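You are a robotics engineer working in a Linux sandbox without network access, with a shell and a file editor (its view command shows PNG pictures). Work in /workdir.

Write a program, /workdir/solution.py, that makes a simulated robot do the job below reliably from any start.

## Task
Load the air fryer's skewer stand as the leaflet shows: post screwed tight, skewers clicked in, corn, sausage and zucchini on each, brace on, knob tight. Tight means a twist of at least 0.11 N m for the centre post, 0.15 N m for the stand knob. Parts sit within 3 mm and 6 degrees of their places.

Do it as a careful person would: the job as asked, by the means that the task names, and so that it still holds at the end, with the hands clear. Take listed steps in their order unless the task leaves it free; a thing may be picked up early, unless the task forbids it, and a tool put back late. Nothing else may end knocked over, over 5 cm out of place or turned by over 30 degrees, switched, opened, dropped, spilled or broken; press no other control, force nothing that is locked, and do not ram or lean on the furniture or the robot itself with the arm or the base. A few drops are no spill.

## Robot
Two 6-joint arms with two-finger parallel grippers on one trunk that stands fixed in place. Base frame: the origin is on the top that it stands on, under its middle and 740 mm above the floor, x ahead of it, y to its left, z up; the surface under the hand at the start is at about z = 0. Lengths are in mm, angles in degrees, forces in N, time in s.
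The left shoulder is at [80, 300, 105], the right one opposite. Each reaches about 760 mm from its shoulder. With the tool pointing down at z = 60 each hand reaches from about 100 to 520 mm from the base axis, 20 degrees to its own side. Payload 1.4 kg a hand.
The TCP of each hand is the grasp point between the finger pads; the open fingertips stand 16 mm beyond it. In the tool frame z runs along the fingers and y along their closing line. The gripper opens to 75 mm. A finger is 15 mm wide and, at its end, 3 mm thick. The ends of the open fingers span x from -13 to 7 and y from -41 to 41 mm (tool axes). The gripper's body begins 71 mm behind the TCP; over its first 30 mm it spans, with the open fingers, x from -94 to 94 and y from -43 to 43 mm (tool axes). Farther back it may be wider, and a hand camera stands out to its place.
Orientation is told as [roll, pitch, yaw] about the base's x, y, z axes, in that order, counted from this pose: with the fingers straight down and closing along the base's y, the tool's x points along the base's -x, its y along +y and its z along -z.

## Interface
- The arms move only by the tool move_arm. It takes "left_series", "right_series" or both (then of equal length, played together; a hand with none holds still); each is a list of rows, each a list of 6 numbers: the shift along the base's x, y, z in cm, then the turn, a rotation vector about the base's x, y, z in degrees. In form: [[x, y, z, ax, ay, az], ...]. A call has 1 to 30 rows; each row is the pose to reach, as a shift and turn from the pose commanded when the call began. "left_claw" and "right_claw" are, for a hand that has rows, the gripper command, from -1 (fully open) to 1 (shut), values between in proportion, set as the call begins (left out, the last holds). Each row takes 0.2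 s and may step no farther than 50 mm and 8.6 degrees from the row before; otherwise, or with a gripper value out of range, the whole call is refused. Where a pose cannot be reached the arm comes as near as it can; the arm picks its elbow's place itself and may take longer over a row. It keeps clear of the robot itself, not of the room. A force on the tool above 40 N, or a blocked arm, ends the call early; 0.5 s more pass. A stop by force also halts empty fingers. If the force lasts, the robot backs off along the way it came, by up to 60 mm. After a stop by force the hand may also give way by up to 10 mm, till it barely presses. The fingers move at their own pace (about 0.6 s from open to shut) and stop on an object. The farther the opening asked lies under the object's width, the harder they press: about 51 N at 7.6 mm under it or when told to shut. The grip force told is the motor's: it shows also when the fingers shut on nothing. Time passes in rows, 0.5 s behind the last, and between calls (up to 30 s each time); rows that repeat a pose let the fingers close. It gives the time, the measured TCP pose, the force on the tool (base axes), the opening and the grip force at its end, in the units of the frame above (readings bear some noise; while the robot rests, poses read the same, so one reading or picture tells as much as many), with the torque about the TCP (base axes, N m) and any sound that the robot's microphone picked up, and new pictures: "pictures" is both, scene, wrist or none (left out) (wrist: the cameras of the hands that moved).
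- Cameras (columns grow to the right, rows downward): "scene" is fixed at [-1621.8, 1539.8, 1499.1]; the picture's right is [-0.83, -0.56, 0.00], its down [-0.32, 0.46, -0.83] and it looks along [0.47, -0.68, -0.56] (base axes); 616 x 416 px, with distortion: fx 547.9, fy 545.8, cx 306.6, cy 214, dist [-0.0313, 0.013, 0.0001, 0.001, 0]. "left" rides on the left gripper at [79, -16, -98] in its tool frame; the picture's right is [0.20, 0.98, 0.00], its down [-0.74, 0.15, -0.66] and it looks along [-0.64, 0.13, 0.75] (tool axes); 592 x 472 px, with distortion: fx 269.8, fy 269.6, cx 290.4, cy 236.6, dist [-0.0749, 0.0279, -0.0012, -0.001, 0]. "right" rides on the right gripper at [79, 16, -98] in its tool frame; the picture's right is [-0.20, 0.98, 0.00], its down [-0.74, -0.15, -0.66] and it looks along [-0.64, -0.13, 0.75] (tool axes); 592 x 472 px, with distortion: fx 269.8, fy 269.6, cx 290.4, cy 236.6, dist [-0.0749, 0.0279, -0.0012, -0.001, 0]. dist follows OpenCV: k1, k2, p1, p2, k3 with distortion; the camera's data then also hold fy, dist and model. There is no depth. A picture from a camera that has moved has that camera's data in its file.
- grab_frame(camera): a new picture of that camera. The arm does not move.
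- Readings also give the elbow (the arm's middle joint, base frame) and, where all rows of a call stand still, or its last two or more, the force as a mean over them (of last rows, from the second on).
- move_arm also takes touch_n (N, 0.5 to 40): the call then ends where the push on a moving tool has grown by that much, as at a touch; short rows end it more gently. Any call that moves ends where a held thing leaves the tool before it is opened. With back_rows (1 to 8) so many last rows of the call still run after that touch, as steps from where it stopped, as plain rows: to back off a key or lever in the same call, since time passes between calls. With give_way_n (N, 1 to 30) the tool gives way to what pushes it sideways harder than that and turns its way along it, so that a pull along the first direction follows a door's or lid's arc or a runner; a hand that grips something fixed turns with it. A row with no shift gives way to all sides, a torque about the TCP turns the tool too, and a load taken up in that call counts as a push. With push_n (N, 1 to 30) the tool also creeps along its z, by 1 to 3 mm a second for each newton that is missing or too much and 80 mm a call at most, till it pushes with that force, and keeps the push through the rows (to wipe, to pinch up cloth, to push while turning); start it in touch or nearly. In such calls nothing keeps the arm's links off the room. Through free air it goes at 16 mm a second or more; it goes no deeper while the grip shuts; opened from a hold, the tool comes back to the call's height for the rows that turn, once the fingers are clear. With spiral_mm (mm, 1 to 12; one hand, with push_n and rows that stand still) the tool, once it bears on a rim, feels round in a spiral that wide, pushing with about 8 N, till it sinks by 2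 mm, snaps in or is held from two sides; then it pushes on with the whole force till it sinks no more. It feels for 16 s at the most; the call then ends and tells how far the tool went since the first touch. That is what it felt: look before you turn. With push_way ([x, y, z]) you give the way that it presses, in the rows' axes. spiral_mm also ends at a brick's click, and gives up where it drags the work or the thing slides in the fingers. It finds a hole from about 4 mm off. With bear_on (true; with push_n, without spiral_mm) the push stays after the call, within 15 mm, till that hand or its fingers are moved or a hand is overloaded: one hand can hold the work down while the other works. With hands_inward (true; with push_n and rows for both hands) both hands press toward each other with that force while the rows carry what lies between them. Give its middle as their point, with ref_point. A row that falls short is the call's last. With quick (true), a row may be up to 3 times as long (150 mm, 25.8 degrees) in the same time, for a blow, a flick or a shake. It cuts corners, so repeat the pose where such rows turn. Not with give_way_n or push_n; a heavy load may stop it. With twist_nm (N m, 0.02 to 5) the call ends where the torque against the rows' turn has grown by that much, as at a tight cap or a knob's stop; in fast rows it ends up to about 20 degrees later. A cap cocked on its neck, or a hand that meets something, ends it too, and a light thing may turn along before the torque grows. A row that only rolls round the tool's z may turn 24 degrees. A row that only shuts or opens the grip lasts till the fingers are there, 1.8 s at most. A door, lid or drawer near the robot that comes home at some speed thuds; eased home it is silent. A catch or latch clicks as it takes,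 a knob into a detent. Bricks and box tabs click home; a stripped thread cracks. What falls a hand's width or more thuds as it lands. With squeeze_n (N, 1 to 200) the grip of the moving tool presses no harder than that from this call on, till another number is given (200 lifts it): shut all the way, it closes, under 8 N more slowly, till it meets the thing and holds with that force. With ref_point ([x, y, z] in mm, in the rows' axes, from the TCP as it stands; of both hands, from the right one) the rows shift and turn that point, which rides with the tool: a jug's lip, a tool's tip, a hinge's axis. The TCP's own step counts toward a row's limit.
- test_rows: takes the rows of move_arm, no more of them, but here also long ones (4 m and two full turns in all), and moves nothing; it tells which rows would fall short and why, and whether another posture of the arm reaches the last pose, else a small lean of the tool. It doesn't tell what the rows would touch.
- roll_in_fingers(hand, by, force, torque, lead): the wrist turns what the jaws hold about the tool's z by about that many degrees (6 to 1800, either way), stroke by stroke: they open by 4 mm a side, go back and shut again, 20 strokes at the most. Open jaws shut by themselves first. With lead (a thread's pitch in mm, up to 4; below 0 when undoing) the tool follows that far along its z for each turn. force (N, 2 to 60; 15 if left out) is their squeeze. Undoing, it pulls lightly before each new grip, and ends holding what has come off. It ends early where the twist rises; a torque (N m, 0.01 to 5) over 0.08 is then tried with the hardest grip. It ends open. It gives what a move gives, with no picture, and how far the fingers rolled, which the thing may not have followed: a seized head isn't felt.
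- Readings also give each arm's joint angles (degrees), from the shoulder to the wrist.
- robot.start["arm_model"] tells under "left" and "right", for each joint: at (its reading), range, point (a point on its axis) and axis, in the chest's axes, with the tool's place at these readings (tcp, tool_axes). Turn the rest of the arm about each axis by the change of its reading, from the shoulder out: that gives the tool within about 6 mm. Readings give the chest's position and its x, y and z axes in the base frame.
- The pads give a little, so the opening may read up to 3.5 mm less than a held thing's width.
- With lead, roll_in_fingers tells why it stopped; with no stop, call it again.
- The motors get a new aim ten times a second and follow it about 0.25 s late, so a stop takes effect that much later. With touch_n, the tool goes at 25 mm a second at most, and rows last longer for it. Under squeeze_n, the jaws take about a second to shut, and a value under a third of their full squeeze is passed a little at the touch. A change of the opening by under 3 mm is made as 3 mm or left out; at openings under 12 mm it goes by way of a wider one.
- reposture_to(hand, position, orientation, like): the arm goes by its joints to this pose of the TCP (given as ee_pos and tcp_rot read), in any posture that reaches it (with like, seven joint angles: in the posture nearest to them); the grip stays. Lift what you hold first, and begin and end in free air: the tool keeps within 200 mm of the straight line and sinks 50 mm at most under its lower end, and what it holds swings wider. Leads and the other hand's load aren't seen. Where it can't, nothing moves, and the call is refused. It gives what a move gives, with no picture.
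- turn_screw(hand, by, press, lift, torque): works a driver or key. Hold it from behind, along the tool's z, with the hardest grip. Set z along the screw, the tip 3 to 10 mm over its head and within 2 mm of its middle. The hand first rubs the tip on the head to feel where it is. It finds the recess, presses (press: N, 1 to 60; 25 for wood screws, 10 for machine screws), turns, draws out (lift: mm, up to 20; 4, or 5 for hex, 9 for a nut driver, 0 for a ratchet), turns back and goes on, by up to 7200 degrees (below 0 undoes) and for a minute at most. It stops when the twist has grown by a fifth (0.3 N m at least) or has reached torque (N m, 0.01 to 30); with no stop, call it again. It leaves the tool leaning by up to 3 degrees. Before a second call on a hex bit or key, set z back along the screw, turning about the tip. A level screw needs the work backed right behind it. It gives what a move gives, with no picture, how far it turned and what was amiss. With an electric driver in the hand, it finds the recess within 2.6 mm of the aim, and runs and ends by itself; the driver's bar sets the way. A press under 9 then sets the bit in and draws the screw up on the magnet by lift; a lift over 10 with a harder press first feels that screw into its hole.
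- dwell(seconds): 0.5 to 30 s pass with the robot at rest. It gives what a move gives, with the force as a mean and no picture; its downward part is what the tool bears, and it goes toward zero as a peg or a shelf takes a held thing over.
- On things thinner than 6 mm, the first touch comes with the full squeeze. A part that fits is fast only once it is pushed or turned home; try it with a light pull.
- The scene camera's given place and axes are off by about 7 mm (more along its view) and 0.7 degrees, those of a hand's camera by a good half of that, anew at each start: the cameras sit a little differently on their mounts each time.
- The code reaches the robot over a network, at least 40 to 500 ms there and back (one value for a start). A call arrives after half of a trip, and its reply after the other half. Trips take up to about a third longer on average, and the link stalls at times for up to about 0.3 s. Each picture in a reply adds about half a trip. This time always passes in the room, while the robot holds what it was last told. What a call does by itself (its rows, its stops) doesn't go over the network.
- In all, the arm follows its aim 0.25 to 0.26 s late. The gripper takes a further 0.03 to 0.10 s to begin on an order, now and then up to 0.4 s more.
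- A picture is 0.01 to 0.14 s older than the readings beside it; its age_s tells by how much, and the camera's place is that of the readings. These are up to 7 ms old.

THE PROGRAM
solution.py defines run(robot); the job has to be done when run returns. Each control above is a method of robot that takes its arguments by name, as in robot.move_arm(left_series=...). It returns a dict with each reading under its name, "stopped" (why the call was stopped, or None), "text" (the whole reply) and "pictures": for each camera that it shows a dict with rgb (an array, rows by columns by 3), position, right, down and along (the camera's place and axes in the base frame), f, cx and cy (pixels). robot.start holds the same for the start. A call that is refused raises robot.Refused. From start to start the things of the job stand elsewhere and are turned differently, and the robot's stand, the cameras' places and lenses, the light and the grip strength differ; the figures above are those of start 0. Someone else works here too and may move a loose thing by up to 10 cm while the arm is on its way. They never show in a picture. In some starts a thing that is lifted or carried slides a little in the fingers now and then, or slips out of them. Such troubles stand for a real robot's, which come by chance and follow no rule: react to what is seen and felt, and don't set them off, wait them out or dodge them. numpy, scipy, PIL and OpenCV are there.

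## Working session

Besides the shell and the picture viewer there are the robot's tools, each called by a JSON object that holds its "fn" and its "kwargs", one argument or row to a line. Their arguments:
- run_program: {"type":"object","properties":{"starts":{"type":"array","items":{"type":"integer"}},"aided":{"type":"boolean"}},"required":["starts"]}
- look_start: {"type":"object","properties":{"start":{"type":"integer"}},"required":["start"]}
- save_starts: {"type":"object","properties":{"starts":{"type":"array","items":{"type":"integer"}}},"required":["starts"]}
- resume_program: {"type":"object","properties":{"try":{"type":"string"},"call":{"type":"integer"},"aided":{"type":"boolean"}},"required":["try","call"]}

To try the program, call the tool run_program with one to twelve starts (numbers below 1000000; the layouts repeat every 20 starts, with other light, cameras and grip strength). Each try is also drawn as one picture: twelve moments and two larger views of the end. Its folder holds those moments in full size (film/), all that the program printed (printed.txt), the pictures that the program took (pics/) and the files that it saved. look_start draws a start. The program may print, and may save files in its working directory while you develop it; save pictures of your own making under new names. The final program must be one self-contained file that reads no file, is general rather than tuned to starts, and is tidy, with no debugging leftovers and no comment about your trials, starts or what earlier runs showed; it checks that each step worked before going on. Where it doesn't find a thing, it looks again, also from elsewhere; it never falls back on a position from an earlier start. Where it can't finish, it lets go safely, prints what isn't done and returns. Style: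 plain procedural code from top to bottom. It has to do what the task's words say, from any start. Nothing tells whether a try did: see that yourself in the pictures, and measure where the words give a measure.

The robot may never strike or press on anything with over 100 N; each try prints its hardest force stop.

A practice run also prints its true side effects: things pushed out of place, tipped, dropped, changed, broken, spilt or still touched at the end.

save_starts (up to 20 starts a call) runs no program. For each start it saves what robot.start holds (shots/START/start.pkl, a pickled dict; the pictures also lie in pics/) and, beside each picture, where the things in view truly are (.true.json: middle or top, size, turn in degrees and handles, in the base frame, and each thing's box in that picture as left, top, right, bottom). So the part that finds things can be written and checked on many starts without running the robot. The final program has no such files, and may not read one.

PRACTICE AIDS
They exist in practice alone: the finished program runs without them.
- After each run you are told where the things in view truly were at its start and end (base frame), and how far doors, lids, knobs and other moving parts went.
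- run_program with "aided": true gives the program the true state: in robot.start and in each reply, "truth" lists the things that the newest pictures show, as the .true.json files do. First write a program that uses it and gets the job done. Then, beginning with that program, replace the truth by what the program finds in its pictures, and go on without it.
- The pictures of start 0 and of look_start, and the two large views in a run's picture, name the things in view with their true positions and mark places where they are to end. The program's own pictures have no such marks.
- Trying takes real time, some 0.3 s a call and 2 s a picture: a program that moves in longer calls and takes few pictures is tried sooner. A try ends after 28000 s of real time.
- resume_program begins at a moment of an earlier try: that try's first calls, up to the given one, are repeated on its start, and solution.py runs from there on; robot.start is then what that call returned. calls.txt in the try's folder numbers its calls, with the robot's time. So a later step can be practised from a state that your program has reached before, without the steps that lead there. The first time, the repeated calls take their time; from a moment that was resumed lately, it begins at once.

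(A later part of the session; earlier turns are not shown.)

```bash
cd /workdir/runs; for s in 109 111; do echo == $s; grep -E "plan|enter|felt|down|inspect|PRINT|more|real|turn True" 021_start$s/log.txt | sed -E 's/dq \[[^]]*\] //; s/T \[[^]]*\]//' | cut -c1-150 ; done
```

```text
== 109
[214 c121] real 1031
[262 c127] plan left post 14.7 tilt 10 of 98
[314 c148] enter [ 0.58 -0.69  5.34 -0.65 -0.24 -0.15] F [-1.3, 1.5, -1.7]  w 20.5 g 57.3
[499 c196] turn True 1363 -0.14 [ 0.17  0.21  3.84 -0.59 -0.03 -6.74] F [0.1, -0.3, -0.7]  w 20.8 g 57.2
[500 c197] more 0.26 [-1.1   0.13  3.43 -0.52  0.07 -7.74] F [-0.8, 0.1, 2.9]  w 20.8 g 57.1
[501 c198] more 0.25 [-0.52  0.24  3.44 -0.54  0.12 -9.24] F [-2.1, -0.7, 2.3]  w 20.8 g 56.9
[502 c199] more 0.26 [ -1.41   0.18   3.42  -0.49   0.11 -11.33] F [-0.3, -0.4, 2.7]  w 20.8 g 57.2
[503 c200] more 0.27 [ -1.57   0.25   3.52  -0.51   0.16 -13.13] F [-1.4, -1.0, 4.0]  w 20.8 g 57.0
[504 c201] more 0.54 [ -2.17  -0.2    3.41  -0.59   0.27 -14.35] F [0.0, -1.3, 4.8]  w 20.8 g 56.6
[505 c202] more 0.45 [ -1.45  -0.49   3.69  -0.63   0.04 -16.22] F [0.3, -2.0, 3.8]  w 21.1 g 57.3
[511 c206] inspect post 0.57 0.3 1.12 [317.93  -9.13   8.85] lean 0.1 h 30.4 | true [320. -10.  61.] z 8.0 tilt 0 yaw -59.0
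[511 c206] real 1329
[521 c209] plan left skewer 14.7 tilt 10 of 338
[567 c228] enter [-0.78 -0.1   0.98 -0.08  0.09 -0.13] F [-0.8, 3.0, -0.2]  w 2.6 g 57.2
[580 c235] inspect skewer 0.6 0.44 -1.35 [371.47  -8.87   6.25] lean 0.3 h 40.2 | true [372. -10.  56.] z 8.0 tilt 0 yaw -49.0
[580 c235] real 1405
[598 c240] plan left skewer 13.3 tilt 20 of 259
[651 c260] enter [ 0.09 -0.08  2.87  0.27 -0.06 -0.2 ] F [-0.9, 0.5, -0.1]  w 2.6 g 56.8
[664 c266] inspect skewer 0.67 0.54 2.47 [291.32  35.83  10.82] lean 0.4 h -119.2 | true [294.  35.  56.] z 8.0 tilt 0 yaw 148.0
[664 c266] real 1491
[678 c271] plan left skewer 14.8 tilt 10 of 173
[730 c291] enter [-0.34 -0.67  5.4  -0.   -0.2  -0.13] F [-1.7, 3.7, -0.5]  w 2.6 g 56.9
[742 c297] inspect skewer 0.61 0.43 2.12 [291.8  -52.58   9.88] lean 0.1 h -79.6 | true [293. -55.  56.] z 8.0 tilt 0 yaw -169.0
[742 c297] real 1579
[760 c303] plan right corn 13.7 tilt 20 of 421
[809 c323] enter [ 0.78  0.74 66.55  0.27 -0.16  0.31] F [0.0, -0.1, 0.1]  w 43.2 g 6.9
[814 c324] down [ 0.93  1.15 10.33  0.21 -0.38 -0.03] F [0.4, 0.5, 1.3]  w 43.2 g 6.5
[822 c328] inspect corn 0.67 0.51 0.76 [372.88 -10.21  31.54] lean 0.2 h 0.0 | true [372. -10.  39.] z 30.0 tilt 0 yaw -89.0
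[822 c328] real 1656
[837 c333] plan right corn 13.3 tilt 20 of 283
[900 c355] enter [ 0.71 -0.81 66.43 -0.49  0.07  0.11] F [-3.3, -4.5, -2.6]  w 43.2 g 6.8
[905 c356] down [-1.45 -1.01 10.44 -0.14  0.14 -0.32] F [1.2, 1.1, 0.3]  w 43.2 g 6.3
[913 c360] inspect corn 0.64 0.45 0.14 [293.54  36.94  31.1 ] lean 0.2 h 160.2 | true [294.  36.  39.] z 30.0 tilt 0 yaw 63.0
[913 c360] real 1738
[929 c365] plan right corn 13.3 tilt 10 of 174
[981 c386] enter [ 0.26 -0.09 65.27  0.19 -0.13 -0.04] F [-0.9, 0.0, -1.0]  w 43.4 g 6.9
[986 c387] down [ 0.99 -0.53  7.05 -0.02  0.08 -0.55] F [-1.9, 0.4, 0.4]  w 43.4 g 7.2
[994 c391] inspect corn 0.68 0.53 1.0 [294.42 -54.96  31.73] lean 0.1 h 20.1 | true [295. -55.  39.] z 30.0 tilt 0 yaw -65.0
[994 c391] real 1811
[1012 c397] plan right sausage 10.6 tilt 20 of 388
[1050 c414] enter [-0.15 -0.57 45.86 -0.02  0.05  0.3 ] F [1.0, 1.1, 1.1]  w 32.2 g 3.2
[1053 c415] down [ 0.94  0.92 10.44  0.13 -0.24 -0.36] F [1.2, 0.9, 0.8]  w 32.2 g 4.1
[1062 c419] inspect sausage 0.6 0.44 2.14 [371.82  -9.97  50.24] lean 0.2 h 10.0 | true [372.  -9.  57.] z 48.0 tilt 0 yaw 61.0
[1062 c419] real 1877
[1075 c424] plan right sausage 11.7 tilt 10 of 256
[1131 c445] enter [-0.25 -1.39 48.04  0.23  0.2  -0.11] F [2.5, 2.4, 0.7]  w 30.9 g 6.6
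[1135 c446] down [-0.3  -0.27 12.19  0.14 -0.24 -0.27] F [3.0, 4.6, 2.1]  w 30.9 g 6.8
[1142 c450] inspect sausage 0.68 0.44 1.97 [294.05  34.81  49.93] lean 0.4 h 30.2 | true [295.  35.  57.] z 48.0 tilt 0 yaw -64.0
[1142 c450] real 1965
[1164 c456] plan right sausage 8.5 tilt 10 of 145
[1225 c478] enter [ 0.17  0.33 47.57 -0.29  0.16  0.2 ] F [-0.7, -1.1, -1.2]  w 30.7 g 7.0
[1229 c479] down [-0.32 -0.24 10.75  0.07  0.22 -0.34] F [-0.3, 1.5, 1.5]  w 30.7 g 7.7
[1237 c483] inspect sausage 0.6 0.44 -1.03 [292.7  -54.81  48.88] lean 0.4 h -179.8 | true [293. -54.  57.] z 48.0 tilt 0 yaw 41.0
[1237 c483] PRINT sausage: the sausage is not home
[1271 c497] inspect sausage 0.75 0.49 -0.48 [293.55 -55.67  48.17] lean 0.1 h 0.1 | true [293. -54.  57.] z 48.0 tilt 0 yaw 41.0
[1378 c547] real 2181
[1400 c552] plan right zucchini 11.2 tilt 20 of 339
[1439 c569] enter [ 0.69 -1.14 29.71  0.15 -0.33 -0.06] F [-0.5, -0.7, -0.5]  w 38.2 g 8.1
[1442 c570] down [-0.4  -0.17  7.29  0.1  -0.13 -0.36] F [-2.8, -1.1, -0.9]  w 38.2 g 7.2
[1448 c574] inspect zucchini 0.51 0.47 0.64 [373.17 -11.11  67.09] lean 0.1 h 39.3 | true [374. -10.  75.] z 66.0 tilt 0 yaw -8.0
[1448 c574] real 2254
[1462 c579] plan right zucchini 12.3 tilt 10 of 209
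[1506 c597] enter [-0.99 -0.25 28.82  0.21 -0.01  0.23] F [-0.3, -0.8, -0.9]  w 38.2 g 5.2
[1508 c598] down [ 0.5  -0.12 10.69 -0.16 -0.2  -0.13] F [1.6, 0.7, 1.2]  w 38.2 g 4.8
[1515 c602] inspect zucchini 0.48 0.51 -0.72 [293.69  36.57  65.49] lean 0.5 h 60.0 | true [295.  36.  75.] z 66.0 tilt 0 yaw -9.0
[1515 c602] real 2332
[1529 c607] plan right zucchini 9.6 tilt 10 of 67
[1573 c625] enter [ 0.79  0.54 29.88  0.26 -0.17  0.2 ] F [-0.4, -1.0, -1.8]  w 38.2 g 6.2
[1575 c626] down [ 1.    0.62  9.76 -0.05 -0.25 -0.15] F [1.4, -0.4, 1.5]  w 38.2 g 6.2
[1583 c630] inspect zucchini 0.58 0.47 0.21 [294.79 -55.55  67.23] lean 0.2 h -0.3 | true [296. -55.  75.] z 66.0 tilt 0 yaw -177.0
[1583 c630] real 2414
[1600 c636] plan left brace 11.2 tilt 20 of 99
[1655 c657] enter [ 0.08 -0.7  18.53  0.39 -0.14 -0.31] F [0.8, -0.5, -1.6]  w 25.2 g 57.2
[1657 c658] down [-0.19 -0.92 10.04  0.26 -0.15 -0.14] F [0.1, -1.9, -0.2]  w 25.2 g 56.7
[1663 c662] inspect brace 0.63 0.5 2.68 [319.24  -7.93  93.25] lean 0.2 h -119.5 | true [334. -10.  96.] z 90.0 tilt 0 yaw -90.0
[1663 c662] real 2501
[1675 c667] plan left knob 8.4 tilt 20 of 27
[1679 c671] plan left knob 7.0 tilt 50 of 16
[1724 c690] enter [-0.3  -0.22  6.42  0.04 -0.23 -0.67] F [0.1, -1.9, 3.1]  w 28.6 g 56.7
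[2012 c768] turn True 2049 -0.12 [  0.05  -3.74   1.75  -0.48  -1.47 -46.47] F [-0.7, 1.7, 0.6]  w 27.8 g 57.2
[2013 c769] more 0.33 [  0.85  -2.63   1.3   -0.53  -1.5  -48.08] F [-6.6, 2.4, 0.3]  w 27.8 g 57.2
[2014 c770] more 0.31 [  0.79  -2.55   1.33  -0.47  -1.49 -49.9 ] F [-4.6, 1.1, -1.1]  w 27.8 g 57.0
[2015 c771] more 0.37 [  0.72  -2.57   1.28  -0.43  -1.49 -52.13] F [-4.3, 1.2, -0.6]  w 27.8 g 56.8
[2016 c772] more 0.38 [  0.64  -2.55   1.2   -0.37  -1.34 -53.82] F [-4.6, 1.2, 0.4]  w 27.8 g 56.9
[2021 c776] inspect knob 0.57 0.43 -1.65 [320.78 -10.35 102.91] lean 0.2 h -9.6 | true [321. -10. 111.] z 102.0 tilt 0 yaw -8.0
[2021 c776] PRINT The skewer stand is loaded.
[2030 c780] real 3491
== 111
[229 c122] real 1015
[278 c128] plan left post 14.7 tilt 10 of 125
[322 c147] enter [-0.14  0.69  5.21  0.03  0.02 -0.18] F [-1.4, 1.3, 0.0]  w 20.4 g 59.1
[493 c195] turn True 1351 -0.13 [-2.44  2.33  4.41 -0.23  0.36 -5.78] F [0.7, -0.3, -0.3]  w 20.8 g 58.8
[494 c196] more 0.19 [-2.13  2.46  3.9  -0.16  0.41 -6.68] F [1.3, -0.9, 6.5]  w 20.8 g 58.7
[495 c197] more 0.2 [-2.    2.53  3.9  -0.14  0.52 -8.2 ] F [-0.4, -1.6, 4.3]  w 20.8 g 58.8
[496 c198] more 0.23 [ -2.11   2.53   3.99  -0.21   0.56 -10.42] F [0.0, -2.2, 5.6]  w 20.8 g 59.3
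[497 c199] more 0.2 [ -2.13   2.5    3.79  -0.26   0.6  -12.44] F [-0.5, -0.3, 2.6]  w 20.8 g 58.7
[498 c200] more 0.26 [ -2.2    2.63   3.76  -0.15   0.41 -14.2 ] F [-2.3, 2.8, 2.7]  w 20.8 g 59.2
[499 c201] more 0.25 [ -2.24   2.6    3.65  -0.21   0.46 -16.12] F [-2.4, 2.4, 3.3]  w 20.8 g 59.4
[500 c202] more 0.17 [ -1.98   2.54   3.74  -0.21   0.42 -18.12] F [-2.3, 1.1, 2.6]  w 20.8 g 59.2
[501 c203] more 0.19 [ -2.05   2.96   3.72  -0.12   0.44 -20.12] F [-0.9, 0.9, 4.3]  w 20.6 g 59.3
[502 c204] more 0.17 [ -1.91   3.16   3.7   -0.07   0.32 -22.31] F [-2.3, 3.1, 2.7]  w 20.6 g 58.9
[503 c205] more 0.29 [ -1.14   3.1    3.62  -0.22   0.53 -24.26] F [-0.1, -0.8, 4.8]  w 20.6 g 59.4
[504 c206] more 0.26 [ -2.01   2.7    3.49  -0.17   0.42 -25.74] F [-2.1, 2.8, 1.9]  w 20.6 g 59.2
[505 c207] more 0.42 [ -1.82   2.37   3.6   -0.3    0.44 -26.86] F [-1.3, -0.2, 4.3]  w 20.6 g 58.8
[506 c208] more 0.57 [ -2.16   2.07   3.6   -0.35   0.5  -28.48] F [-1.8, -0.2, 2.2]  w 20.6 g 58.8
[511 c212] inspect post 0.73 0.4 2.02 [256.08 -15.61   9.98] lean 0.4 h 25.6 | true [255. -16.  61.] z 8.0 tilt 0 yaw -65.0
[511 c212] real 1300
[522 c215] plan left skewer 14.7 tilt 10 of 333
[576 c237] enter [-0.79 -0.07  3.24 -0.21  0.09 -0.24] F [0.3, 0.5, -2.0]  w 2.6 g 59.5
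[589 c244] inspect skewer 0.79 0.46 -2.13 [309.81 -20.96   5.74] lean 0.3 h 15.8 | true [307. -21.  56.] z 8.0 tilt 0 yaw -76.0
[589 c244] real 1385
[605 c249] plan left skewer 13.4 tilt 20 of 255
[662 c271] enter [ 0.16 -0.68  2.05  0.29 -0.05 -0.22] F [0.4, 0.9, -0.8]  w 2.8 g 58.7
[675 c278] inspect skewer 0.71 0.54 2.23 [233.88  31.64  10.34] lean 0.4 h -134.0 | true [234.  32.  56.] z 8.0 tilt 0 yaw 137.0
[675 c278] real 1472
[688 c283] plan left skewer 14.8 tilt 10 of 172
[742 c304] enter [-0.96  0.05  1.21 -0.03 -0.1  -0.13] F [0.0, -0.3, -0.2]  w 2.6 g 59.0
[754 c310] inspect skewer 0.74 0.49 -0.48 [226.61 -58.51   7.77] lean 0.1 h -84.3 | true [226. -58.  56.] z 8.0 tilt 0 yaw -175.0
[754 c310] real 1562
[772 c316] plan right corn 14.2 tilt 10 of 403
[819 c335] enter [-1.14 -0.24 65.76  0.03 -0.11  0.19] F [-0.8, -1.3, -0.3]  w 42.8 g 5.7
[823 c336] down [ 1.09  0.57 10.01 -0.1  -0.12 -0.13] F [0.6, 0.3, 0.9]  w 42.8 g 5.5
[832 c340] inspect corn 0.7 0.56 0.39 [309.34 -20.5   30.61] lean 0.3 h 35.2 | true [308. -20.  39.] z 30.0 tilt 0 yaw 173.0
[832 c340] real 1639
[846 c345] plan right corn 13.8 tilt 10 of 248
[904 c367] enter [ 0.2  -0.6  66.21 -0.   -0.36  0.21] F [-0.9, -1.3, -1.2]  w 43.2 g 7.8
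[909 c368] down [ 0.05 -0.72 12.9  -0.26 -0.15 -0.53] F [0.5, 0.9, 0.4]  w 43.2 g 7.6
[917 c372] inspect corn 0.66 0.51 0.46 [234.78  31.47  30.36] lean 0.1 h 75.4 | true [234.  33.  39.] z 30.0 tilt 0 yaw -9.0
[917 c372] real 1715
[936 c378] plan right corn 11.0 tilt 10 of 91
[994 c400] enter [ 1.19  0.47 67.66 -0.19 -0.25  0.28] F [-1.1, -2.4, -1.5]  w 42.4 g 7.1
[999 c401] down [ 0.37  0.17 10.36 -0.26 -0.14 -0.24] F [0.7, 1.3, 1.5]  w 42.4 g 6.9
[1007 c405] inspect corn 0.66 0.54 0.37 [227.12 -59.62  30.93] lean 0.2 h 115.4 | true [225. -58.  39.] z 30.0 tilt 0 yaw 24.0
[1007 c405] real 1801
[1024 c410] plan right sausage 11.6 tilt 10 of 359
[1074 c430] enter [ 0.16 -0.25 48.67 -0.11 -0.44  0.25] F [-0.6, -1.0, 0.1]  w 32.2 g 5.6
[1078 c431] down [-0.76  0.09  6.88 -0.13 -0.11 -0.1 ] F [2.1, 2.5, 0.4]  w 32.2 g 5.5
[1086 c435] inspect sausage 0.62 0.46 2.0 [307.96 -21.14  51.65] lean 0.3 h 115.2 | true [308. -20.  57.] z 48.0 tilt 0 yaw -78.0
[1086 c435] real 1875
[1102 c441] plan right sausage 11.6 tilt 10 of 212
[1147 c459] enter [-0.2  -0.01 47.01 -0.08 -0.1   0.37] F [-2.1, -1.6, -0.3]  w 30.4 g 8.4
[1153 c460] down [ 0.01 -0.75  8.4  -0.12 -0.11 -0.13] F [1.0, 1.7, 1.2]  w 30.4 g 8.6
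[1161 c464] inspect sausage 0.46 0.38 1.42 [233.49  31.38  49.59] lean 0.1 h 65.6 | true [234.  33.  57.] z 48.0 tilt 0 yaw 122.0
[1161 c464] real 1958
[1180 c470] plan right sausage 10.3 tilt 10 of 50
[1237 c491] enter [-0.71 -0.07 46.71 -0.03 -0.13  0.01] F [-1.4, -0.7, -1.0]  w 30.4 g 8.7
[1241 c492] down [-0.67 -0.34  7.92  0.17 -0.02 -0.02] F [0.0, 1.5, 1.3]  w 30.4 g 7.6
[1249 c496] inspect sausage 0.55 0.4 0.95 [228.28 -60.63  49.76] lean 0.3 h 145.4 | true [227. -58.  57.] z 48.0 tilt 0 yaw 20.0
[1249 c496] real 2056
[1267 c501] plan right zucchini 12.0 tilt 10 of 427
[1324 c522] enter [-0.01  0.76 29.18 -0.   -0.15  0.15] F [1.2, 1.8, -0.2]  w 38.2 g 4.6
[1327 c523] down [ 0.68  0.46 10.24 -0.21 -0.01 -0.28] F [1.2, 0.8, 1.6]  w 38.2 g 4.6
[1334 c527] inspect zucchini 0.67 0.51 -3.62 [309.9  -19.82  62.84] lean 0.9 h 105.5 | true [307. -20.  75.] z 66.0 tilt 0 yaw -69.0
[1334 c527] real 2149
[1350 c532] plan right zucchini 12.0 tilt 10 of 263
[1392 c550] enter [-0.26  0.34 28.61  0.07 -0.19  0.18] F [-0.5, -1.4, -1.9]  w 38.4 g 6.9
[1394 c551] down [ 0.37  0.24  8.89 -0.1  -0.17 -0.34] F [1.7, 2.7, 0.9]  w 38.4 g 7.3
[1401 c555] inspect zucchini 0.55 0.46 -0.22 [233.5   31.34  65.59] lean 0.1 h 45.6 | true [233.  33.  75.] z 66.0 tilt 0 yaw 55.0
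[1401 c555] real 2227
[1415 c560] plan right zucchini 12.2 tilt 0 of 139
[1458 c578] enter [-0.44 -0.1  29.45  0.1  -0.01  0.4 ] F [-0.9, -1.1, -0.4]  w 39.0 g 4.1
[1460 c579] down [ 0.41 -0.16 10.38 -0.29 -0.08 -0.09] F [0.9, 1.2, 0.8]  w 39.0 g 3.3
[1467 c583] inspect zucchini 0.54 0.48 -1.33 [226.89 -58.98  65.53] lean 0.3 h 75.4 | true [226. -57.  75.] z 66.0 tilt 0 yaw 5.0
[1467 c583] real 2302
[1481 c589] plan left brace 12.7 tilt 10 of 88
[1534 c610] enter [ 0.23  0.03 16.71 -0.38 -0.07 -0.3 ] F [1.7, -2.3, 0.9]  w 26.4 g 58.8
[1535 c611] down [ 0.4  -0.07  8.31 -0.28 -0.1  -0.18] F [0.8, -1.4, -1.7]  w 26.4 g 58.9
[1542 c615] inspect brace 0.52 0.53 1.66 [255.82 -15.98  92.1 ] lean 0.4 h -4.6 | true [248. -27.  96.] z 90.0 tilt 0 yaw 146.0
[1542 c615] real 2391
[1554 c620] plan left knob 11.2 tilt 10 of 93
[1606 c641] enter [-1.44  0.32  5.38 -0.22  0.08 -0.3 ] F [-2.3, 4.0, -2.6]  w 28.0 g 58.8
[1894 c734] turn True 2122 -0.13 [ -0.79  -0.32   0.29  -0.31   0.38 -26.65] F [0.3, -0.8, 0.1]  w 28.0 g 58.8
[1895 c735] more 0.21 [ -0.93  -0.32   0.01  -0.44   0.42 -27.87] F [2.2, -4.8, 5.7]  w 28.0 g 58.9
[1896 c736] more 0.23 [ -1.27  -0.17  -0.02  -0.35   0.43 -29.57] F [1.0, -3.4, 4.5]  w 28.0 g 58.9
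[1897 c737] more 0.3 [ -1.24  -0.27  -0.11  -0.48   0.47 -31.49] F [1.3, -2.3, 4.7]  w 28.0 g 59.7
[1898 c738] more 0.29 [ -1.64  -0.4   -0.02  -0.56   0.32 -33.28] F [2.3, -3.2, 6.2]  w 28.0 g 58.9
[1899 c739] more 0.32 [ -1.27  -0.53  -0.11  -0.62   0.49 -34.91] F [0.6, -2.9, 4.9]  w 27.8 g 58.7
[1900 c740] more 0.32 [ -1.49  -0.56  -0.12  -0.62   0.46 -36.81] F [1.0, -3.1, 3.3]  w 27.8 g 59.2
[1901 c741] more 0.32 [ -1.64  -0.56  -0.12  -0.72   0.42 -38.52] F [0.7, -4.4, 4.6]  w 27.8 g 58.7
[1906 c745] inspect knob 0.6 0.43 -1.17 [256.76 -16.59 101.  ] lean 0.4 h 45.5 | true [255. -16. 111.] z 102.0 tilt 0 yaw 126.0
[1906 c745] PRINT The skewer stand is loaded.
[1914 c748] real 3397
```

View /workdir/runs/021_start109/film.png

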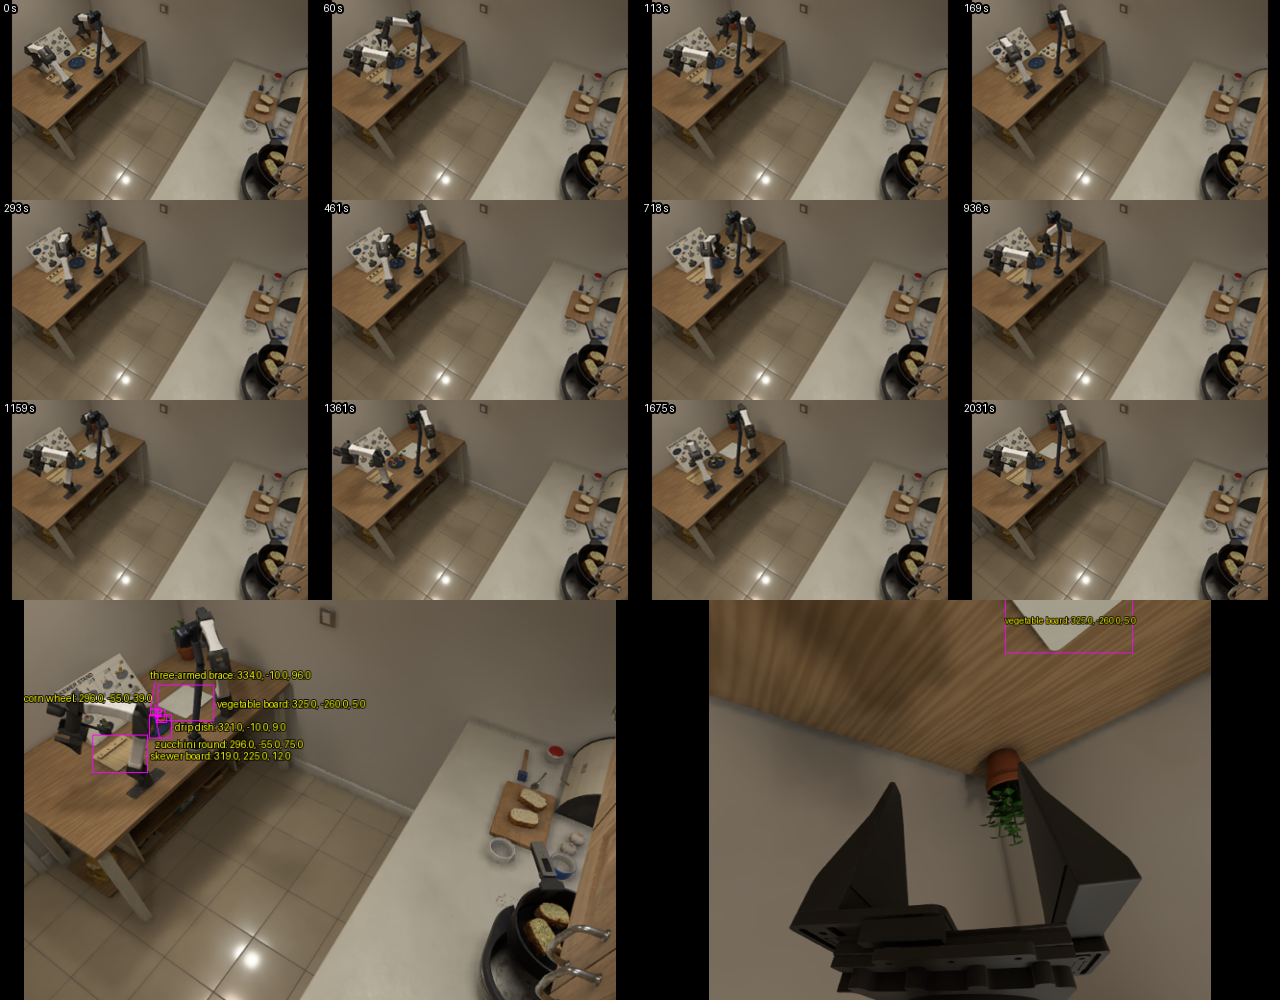

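```bash
cd /workdir/runs; ls 021_start109 | grep -v -E "^s0|^ck_"; grep -v -E "^\[" 021_start109/printed.txt | cut -c1-300 | head; tail -5 021_start109/calls.txt | cut -c1-200; sed -n '140,152p' 021_start106/calls.txt | cut -c1-200; ls 021_start106 | grep -E "s01[2-5]|ck_"
```

```text
calls.txt
film
film.png
log.txt
pics
printed.txt
solution.py
views.pkl
776 2021.1 s grab_frame
777 2022.6 s move_arm
778 2023.0 s test_rows
779 2028.7 s move_arm
780 2030.5 s move_arm
140 316.6 s grab_frame
141 321.1 s move_arm
142 324.9 s move_arm
143 328.7 s move_arm
144 329.1 s grab_frame
145 330.0 s grab_frame
146 334.2 s move_arm
147 338.0 s move_arm
148 341.8 s move_arm
149 346.6 s move_arm
150 353.6 s move_arm
151 356.6 s dwell
152 361.0 s move_arm
ck_0123_mount_post.pkl
ck_0150_recover_post.pkl
ck_0159_mount_post.pkl
ck_0159_recover_post.pkl
ck_0230_mount_post.pkl
ck_0230_recover_post.pkl
ck_0291_mount_post.pkl
ck_0291_recover_post.pkl
ck_0354_mount_post.pkl
ck_0354_recover_post.pkl
ck_0417_mount_post.pkl
ck_0417_recover_post.pkl
ck_0480_mount_post.pkl
s0129_seen.jpg
s0139_held.jpg
s0139_own_stand.jpg
s0140_held.jpg
s0140_side_stand.jpg
s0144_held.jpg
s0144_own_stand.jpg
s0145_held.jpg
s0145_side_stand.jpg
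```

```bash
cd /workdir/runs; python3 - <<'E'
import cv2,numpy as np
a=[cv2.imread(f) for f in ['021_start106/s0144_held.jpg','021_start106/s0145_held.jpg','021_start107/s0292_held.jpg','021_start107/s0293_held.jpg']]
cv2.imwrite('/tmp/m.png',np.vstack([np.hstack(a[:2]),np.hstack(a[2:])]))
E
grep -E "stand dish" 021_start106/log.txt | head -4 | cut -c1-160;  grep -E "stand dish" 021_start107/log.txt | tail -4| cut -c1-160
```

```text
[315 c139] own stand dish 0.94 [ 251.76 -117.08    0.25] lean 0.1 h -0.9 | true [ 251. -118.    9.] z 0.0 tilt 0 yaw -90.0
[315 c140] side stand dish 0.91 [ 251.19 -116.87    1.27] lean 0.3 h -1.3 | true [ 251. -118.    9.] z 0.0 tilt 0 yaw -90.0
[329 c144] own stand dish 0.91 [ 252.77 -116.76    0.16] lean 0.1 h -0.8 | true [ 251. -118.    9.] z 0.0 tilt 0 yaw -90.0
[329 c145] side stand dish 0.9 [ 251.37 -116.93    1.11] lean 0.2 h -1.3 | true [ 251. -118.    9.] z 0.0 tilt 0 yaw -90.0
[715 c287] own stand dish 0.78 [327.25 -13.85  -0.38] lean 0.3 h -6.8 | true [329. -14.   9.] z 0.0 tilt 0 yaw -98.0
[715 c288] side stand dish 0.85 [328.05 -14.72  -3.6 ] lean 0.5 h -6.4 | true [329. -14.   9.] z 0.0 tilt 0 yaw -98.0
[728 c292] own stand dish 0.77 [328.64 -12.55  -0.19] lean 0.3 h -6.5 | true [329. -14.   9.] z 0.0 tilt 0 yaw -98.0
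[728 c293] side stand dish 0.78 [327.92 -14.69  -3.49] lean 0.5 h -6.3 | true [329. -14.   9.] z 0.0 tilt 0 yaw -98.0
```

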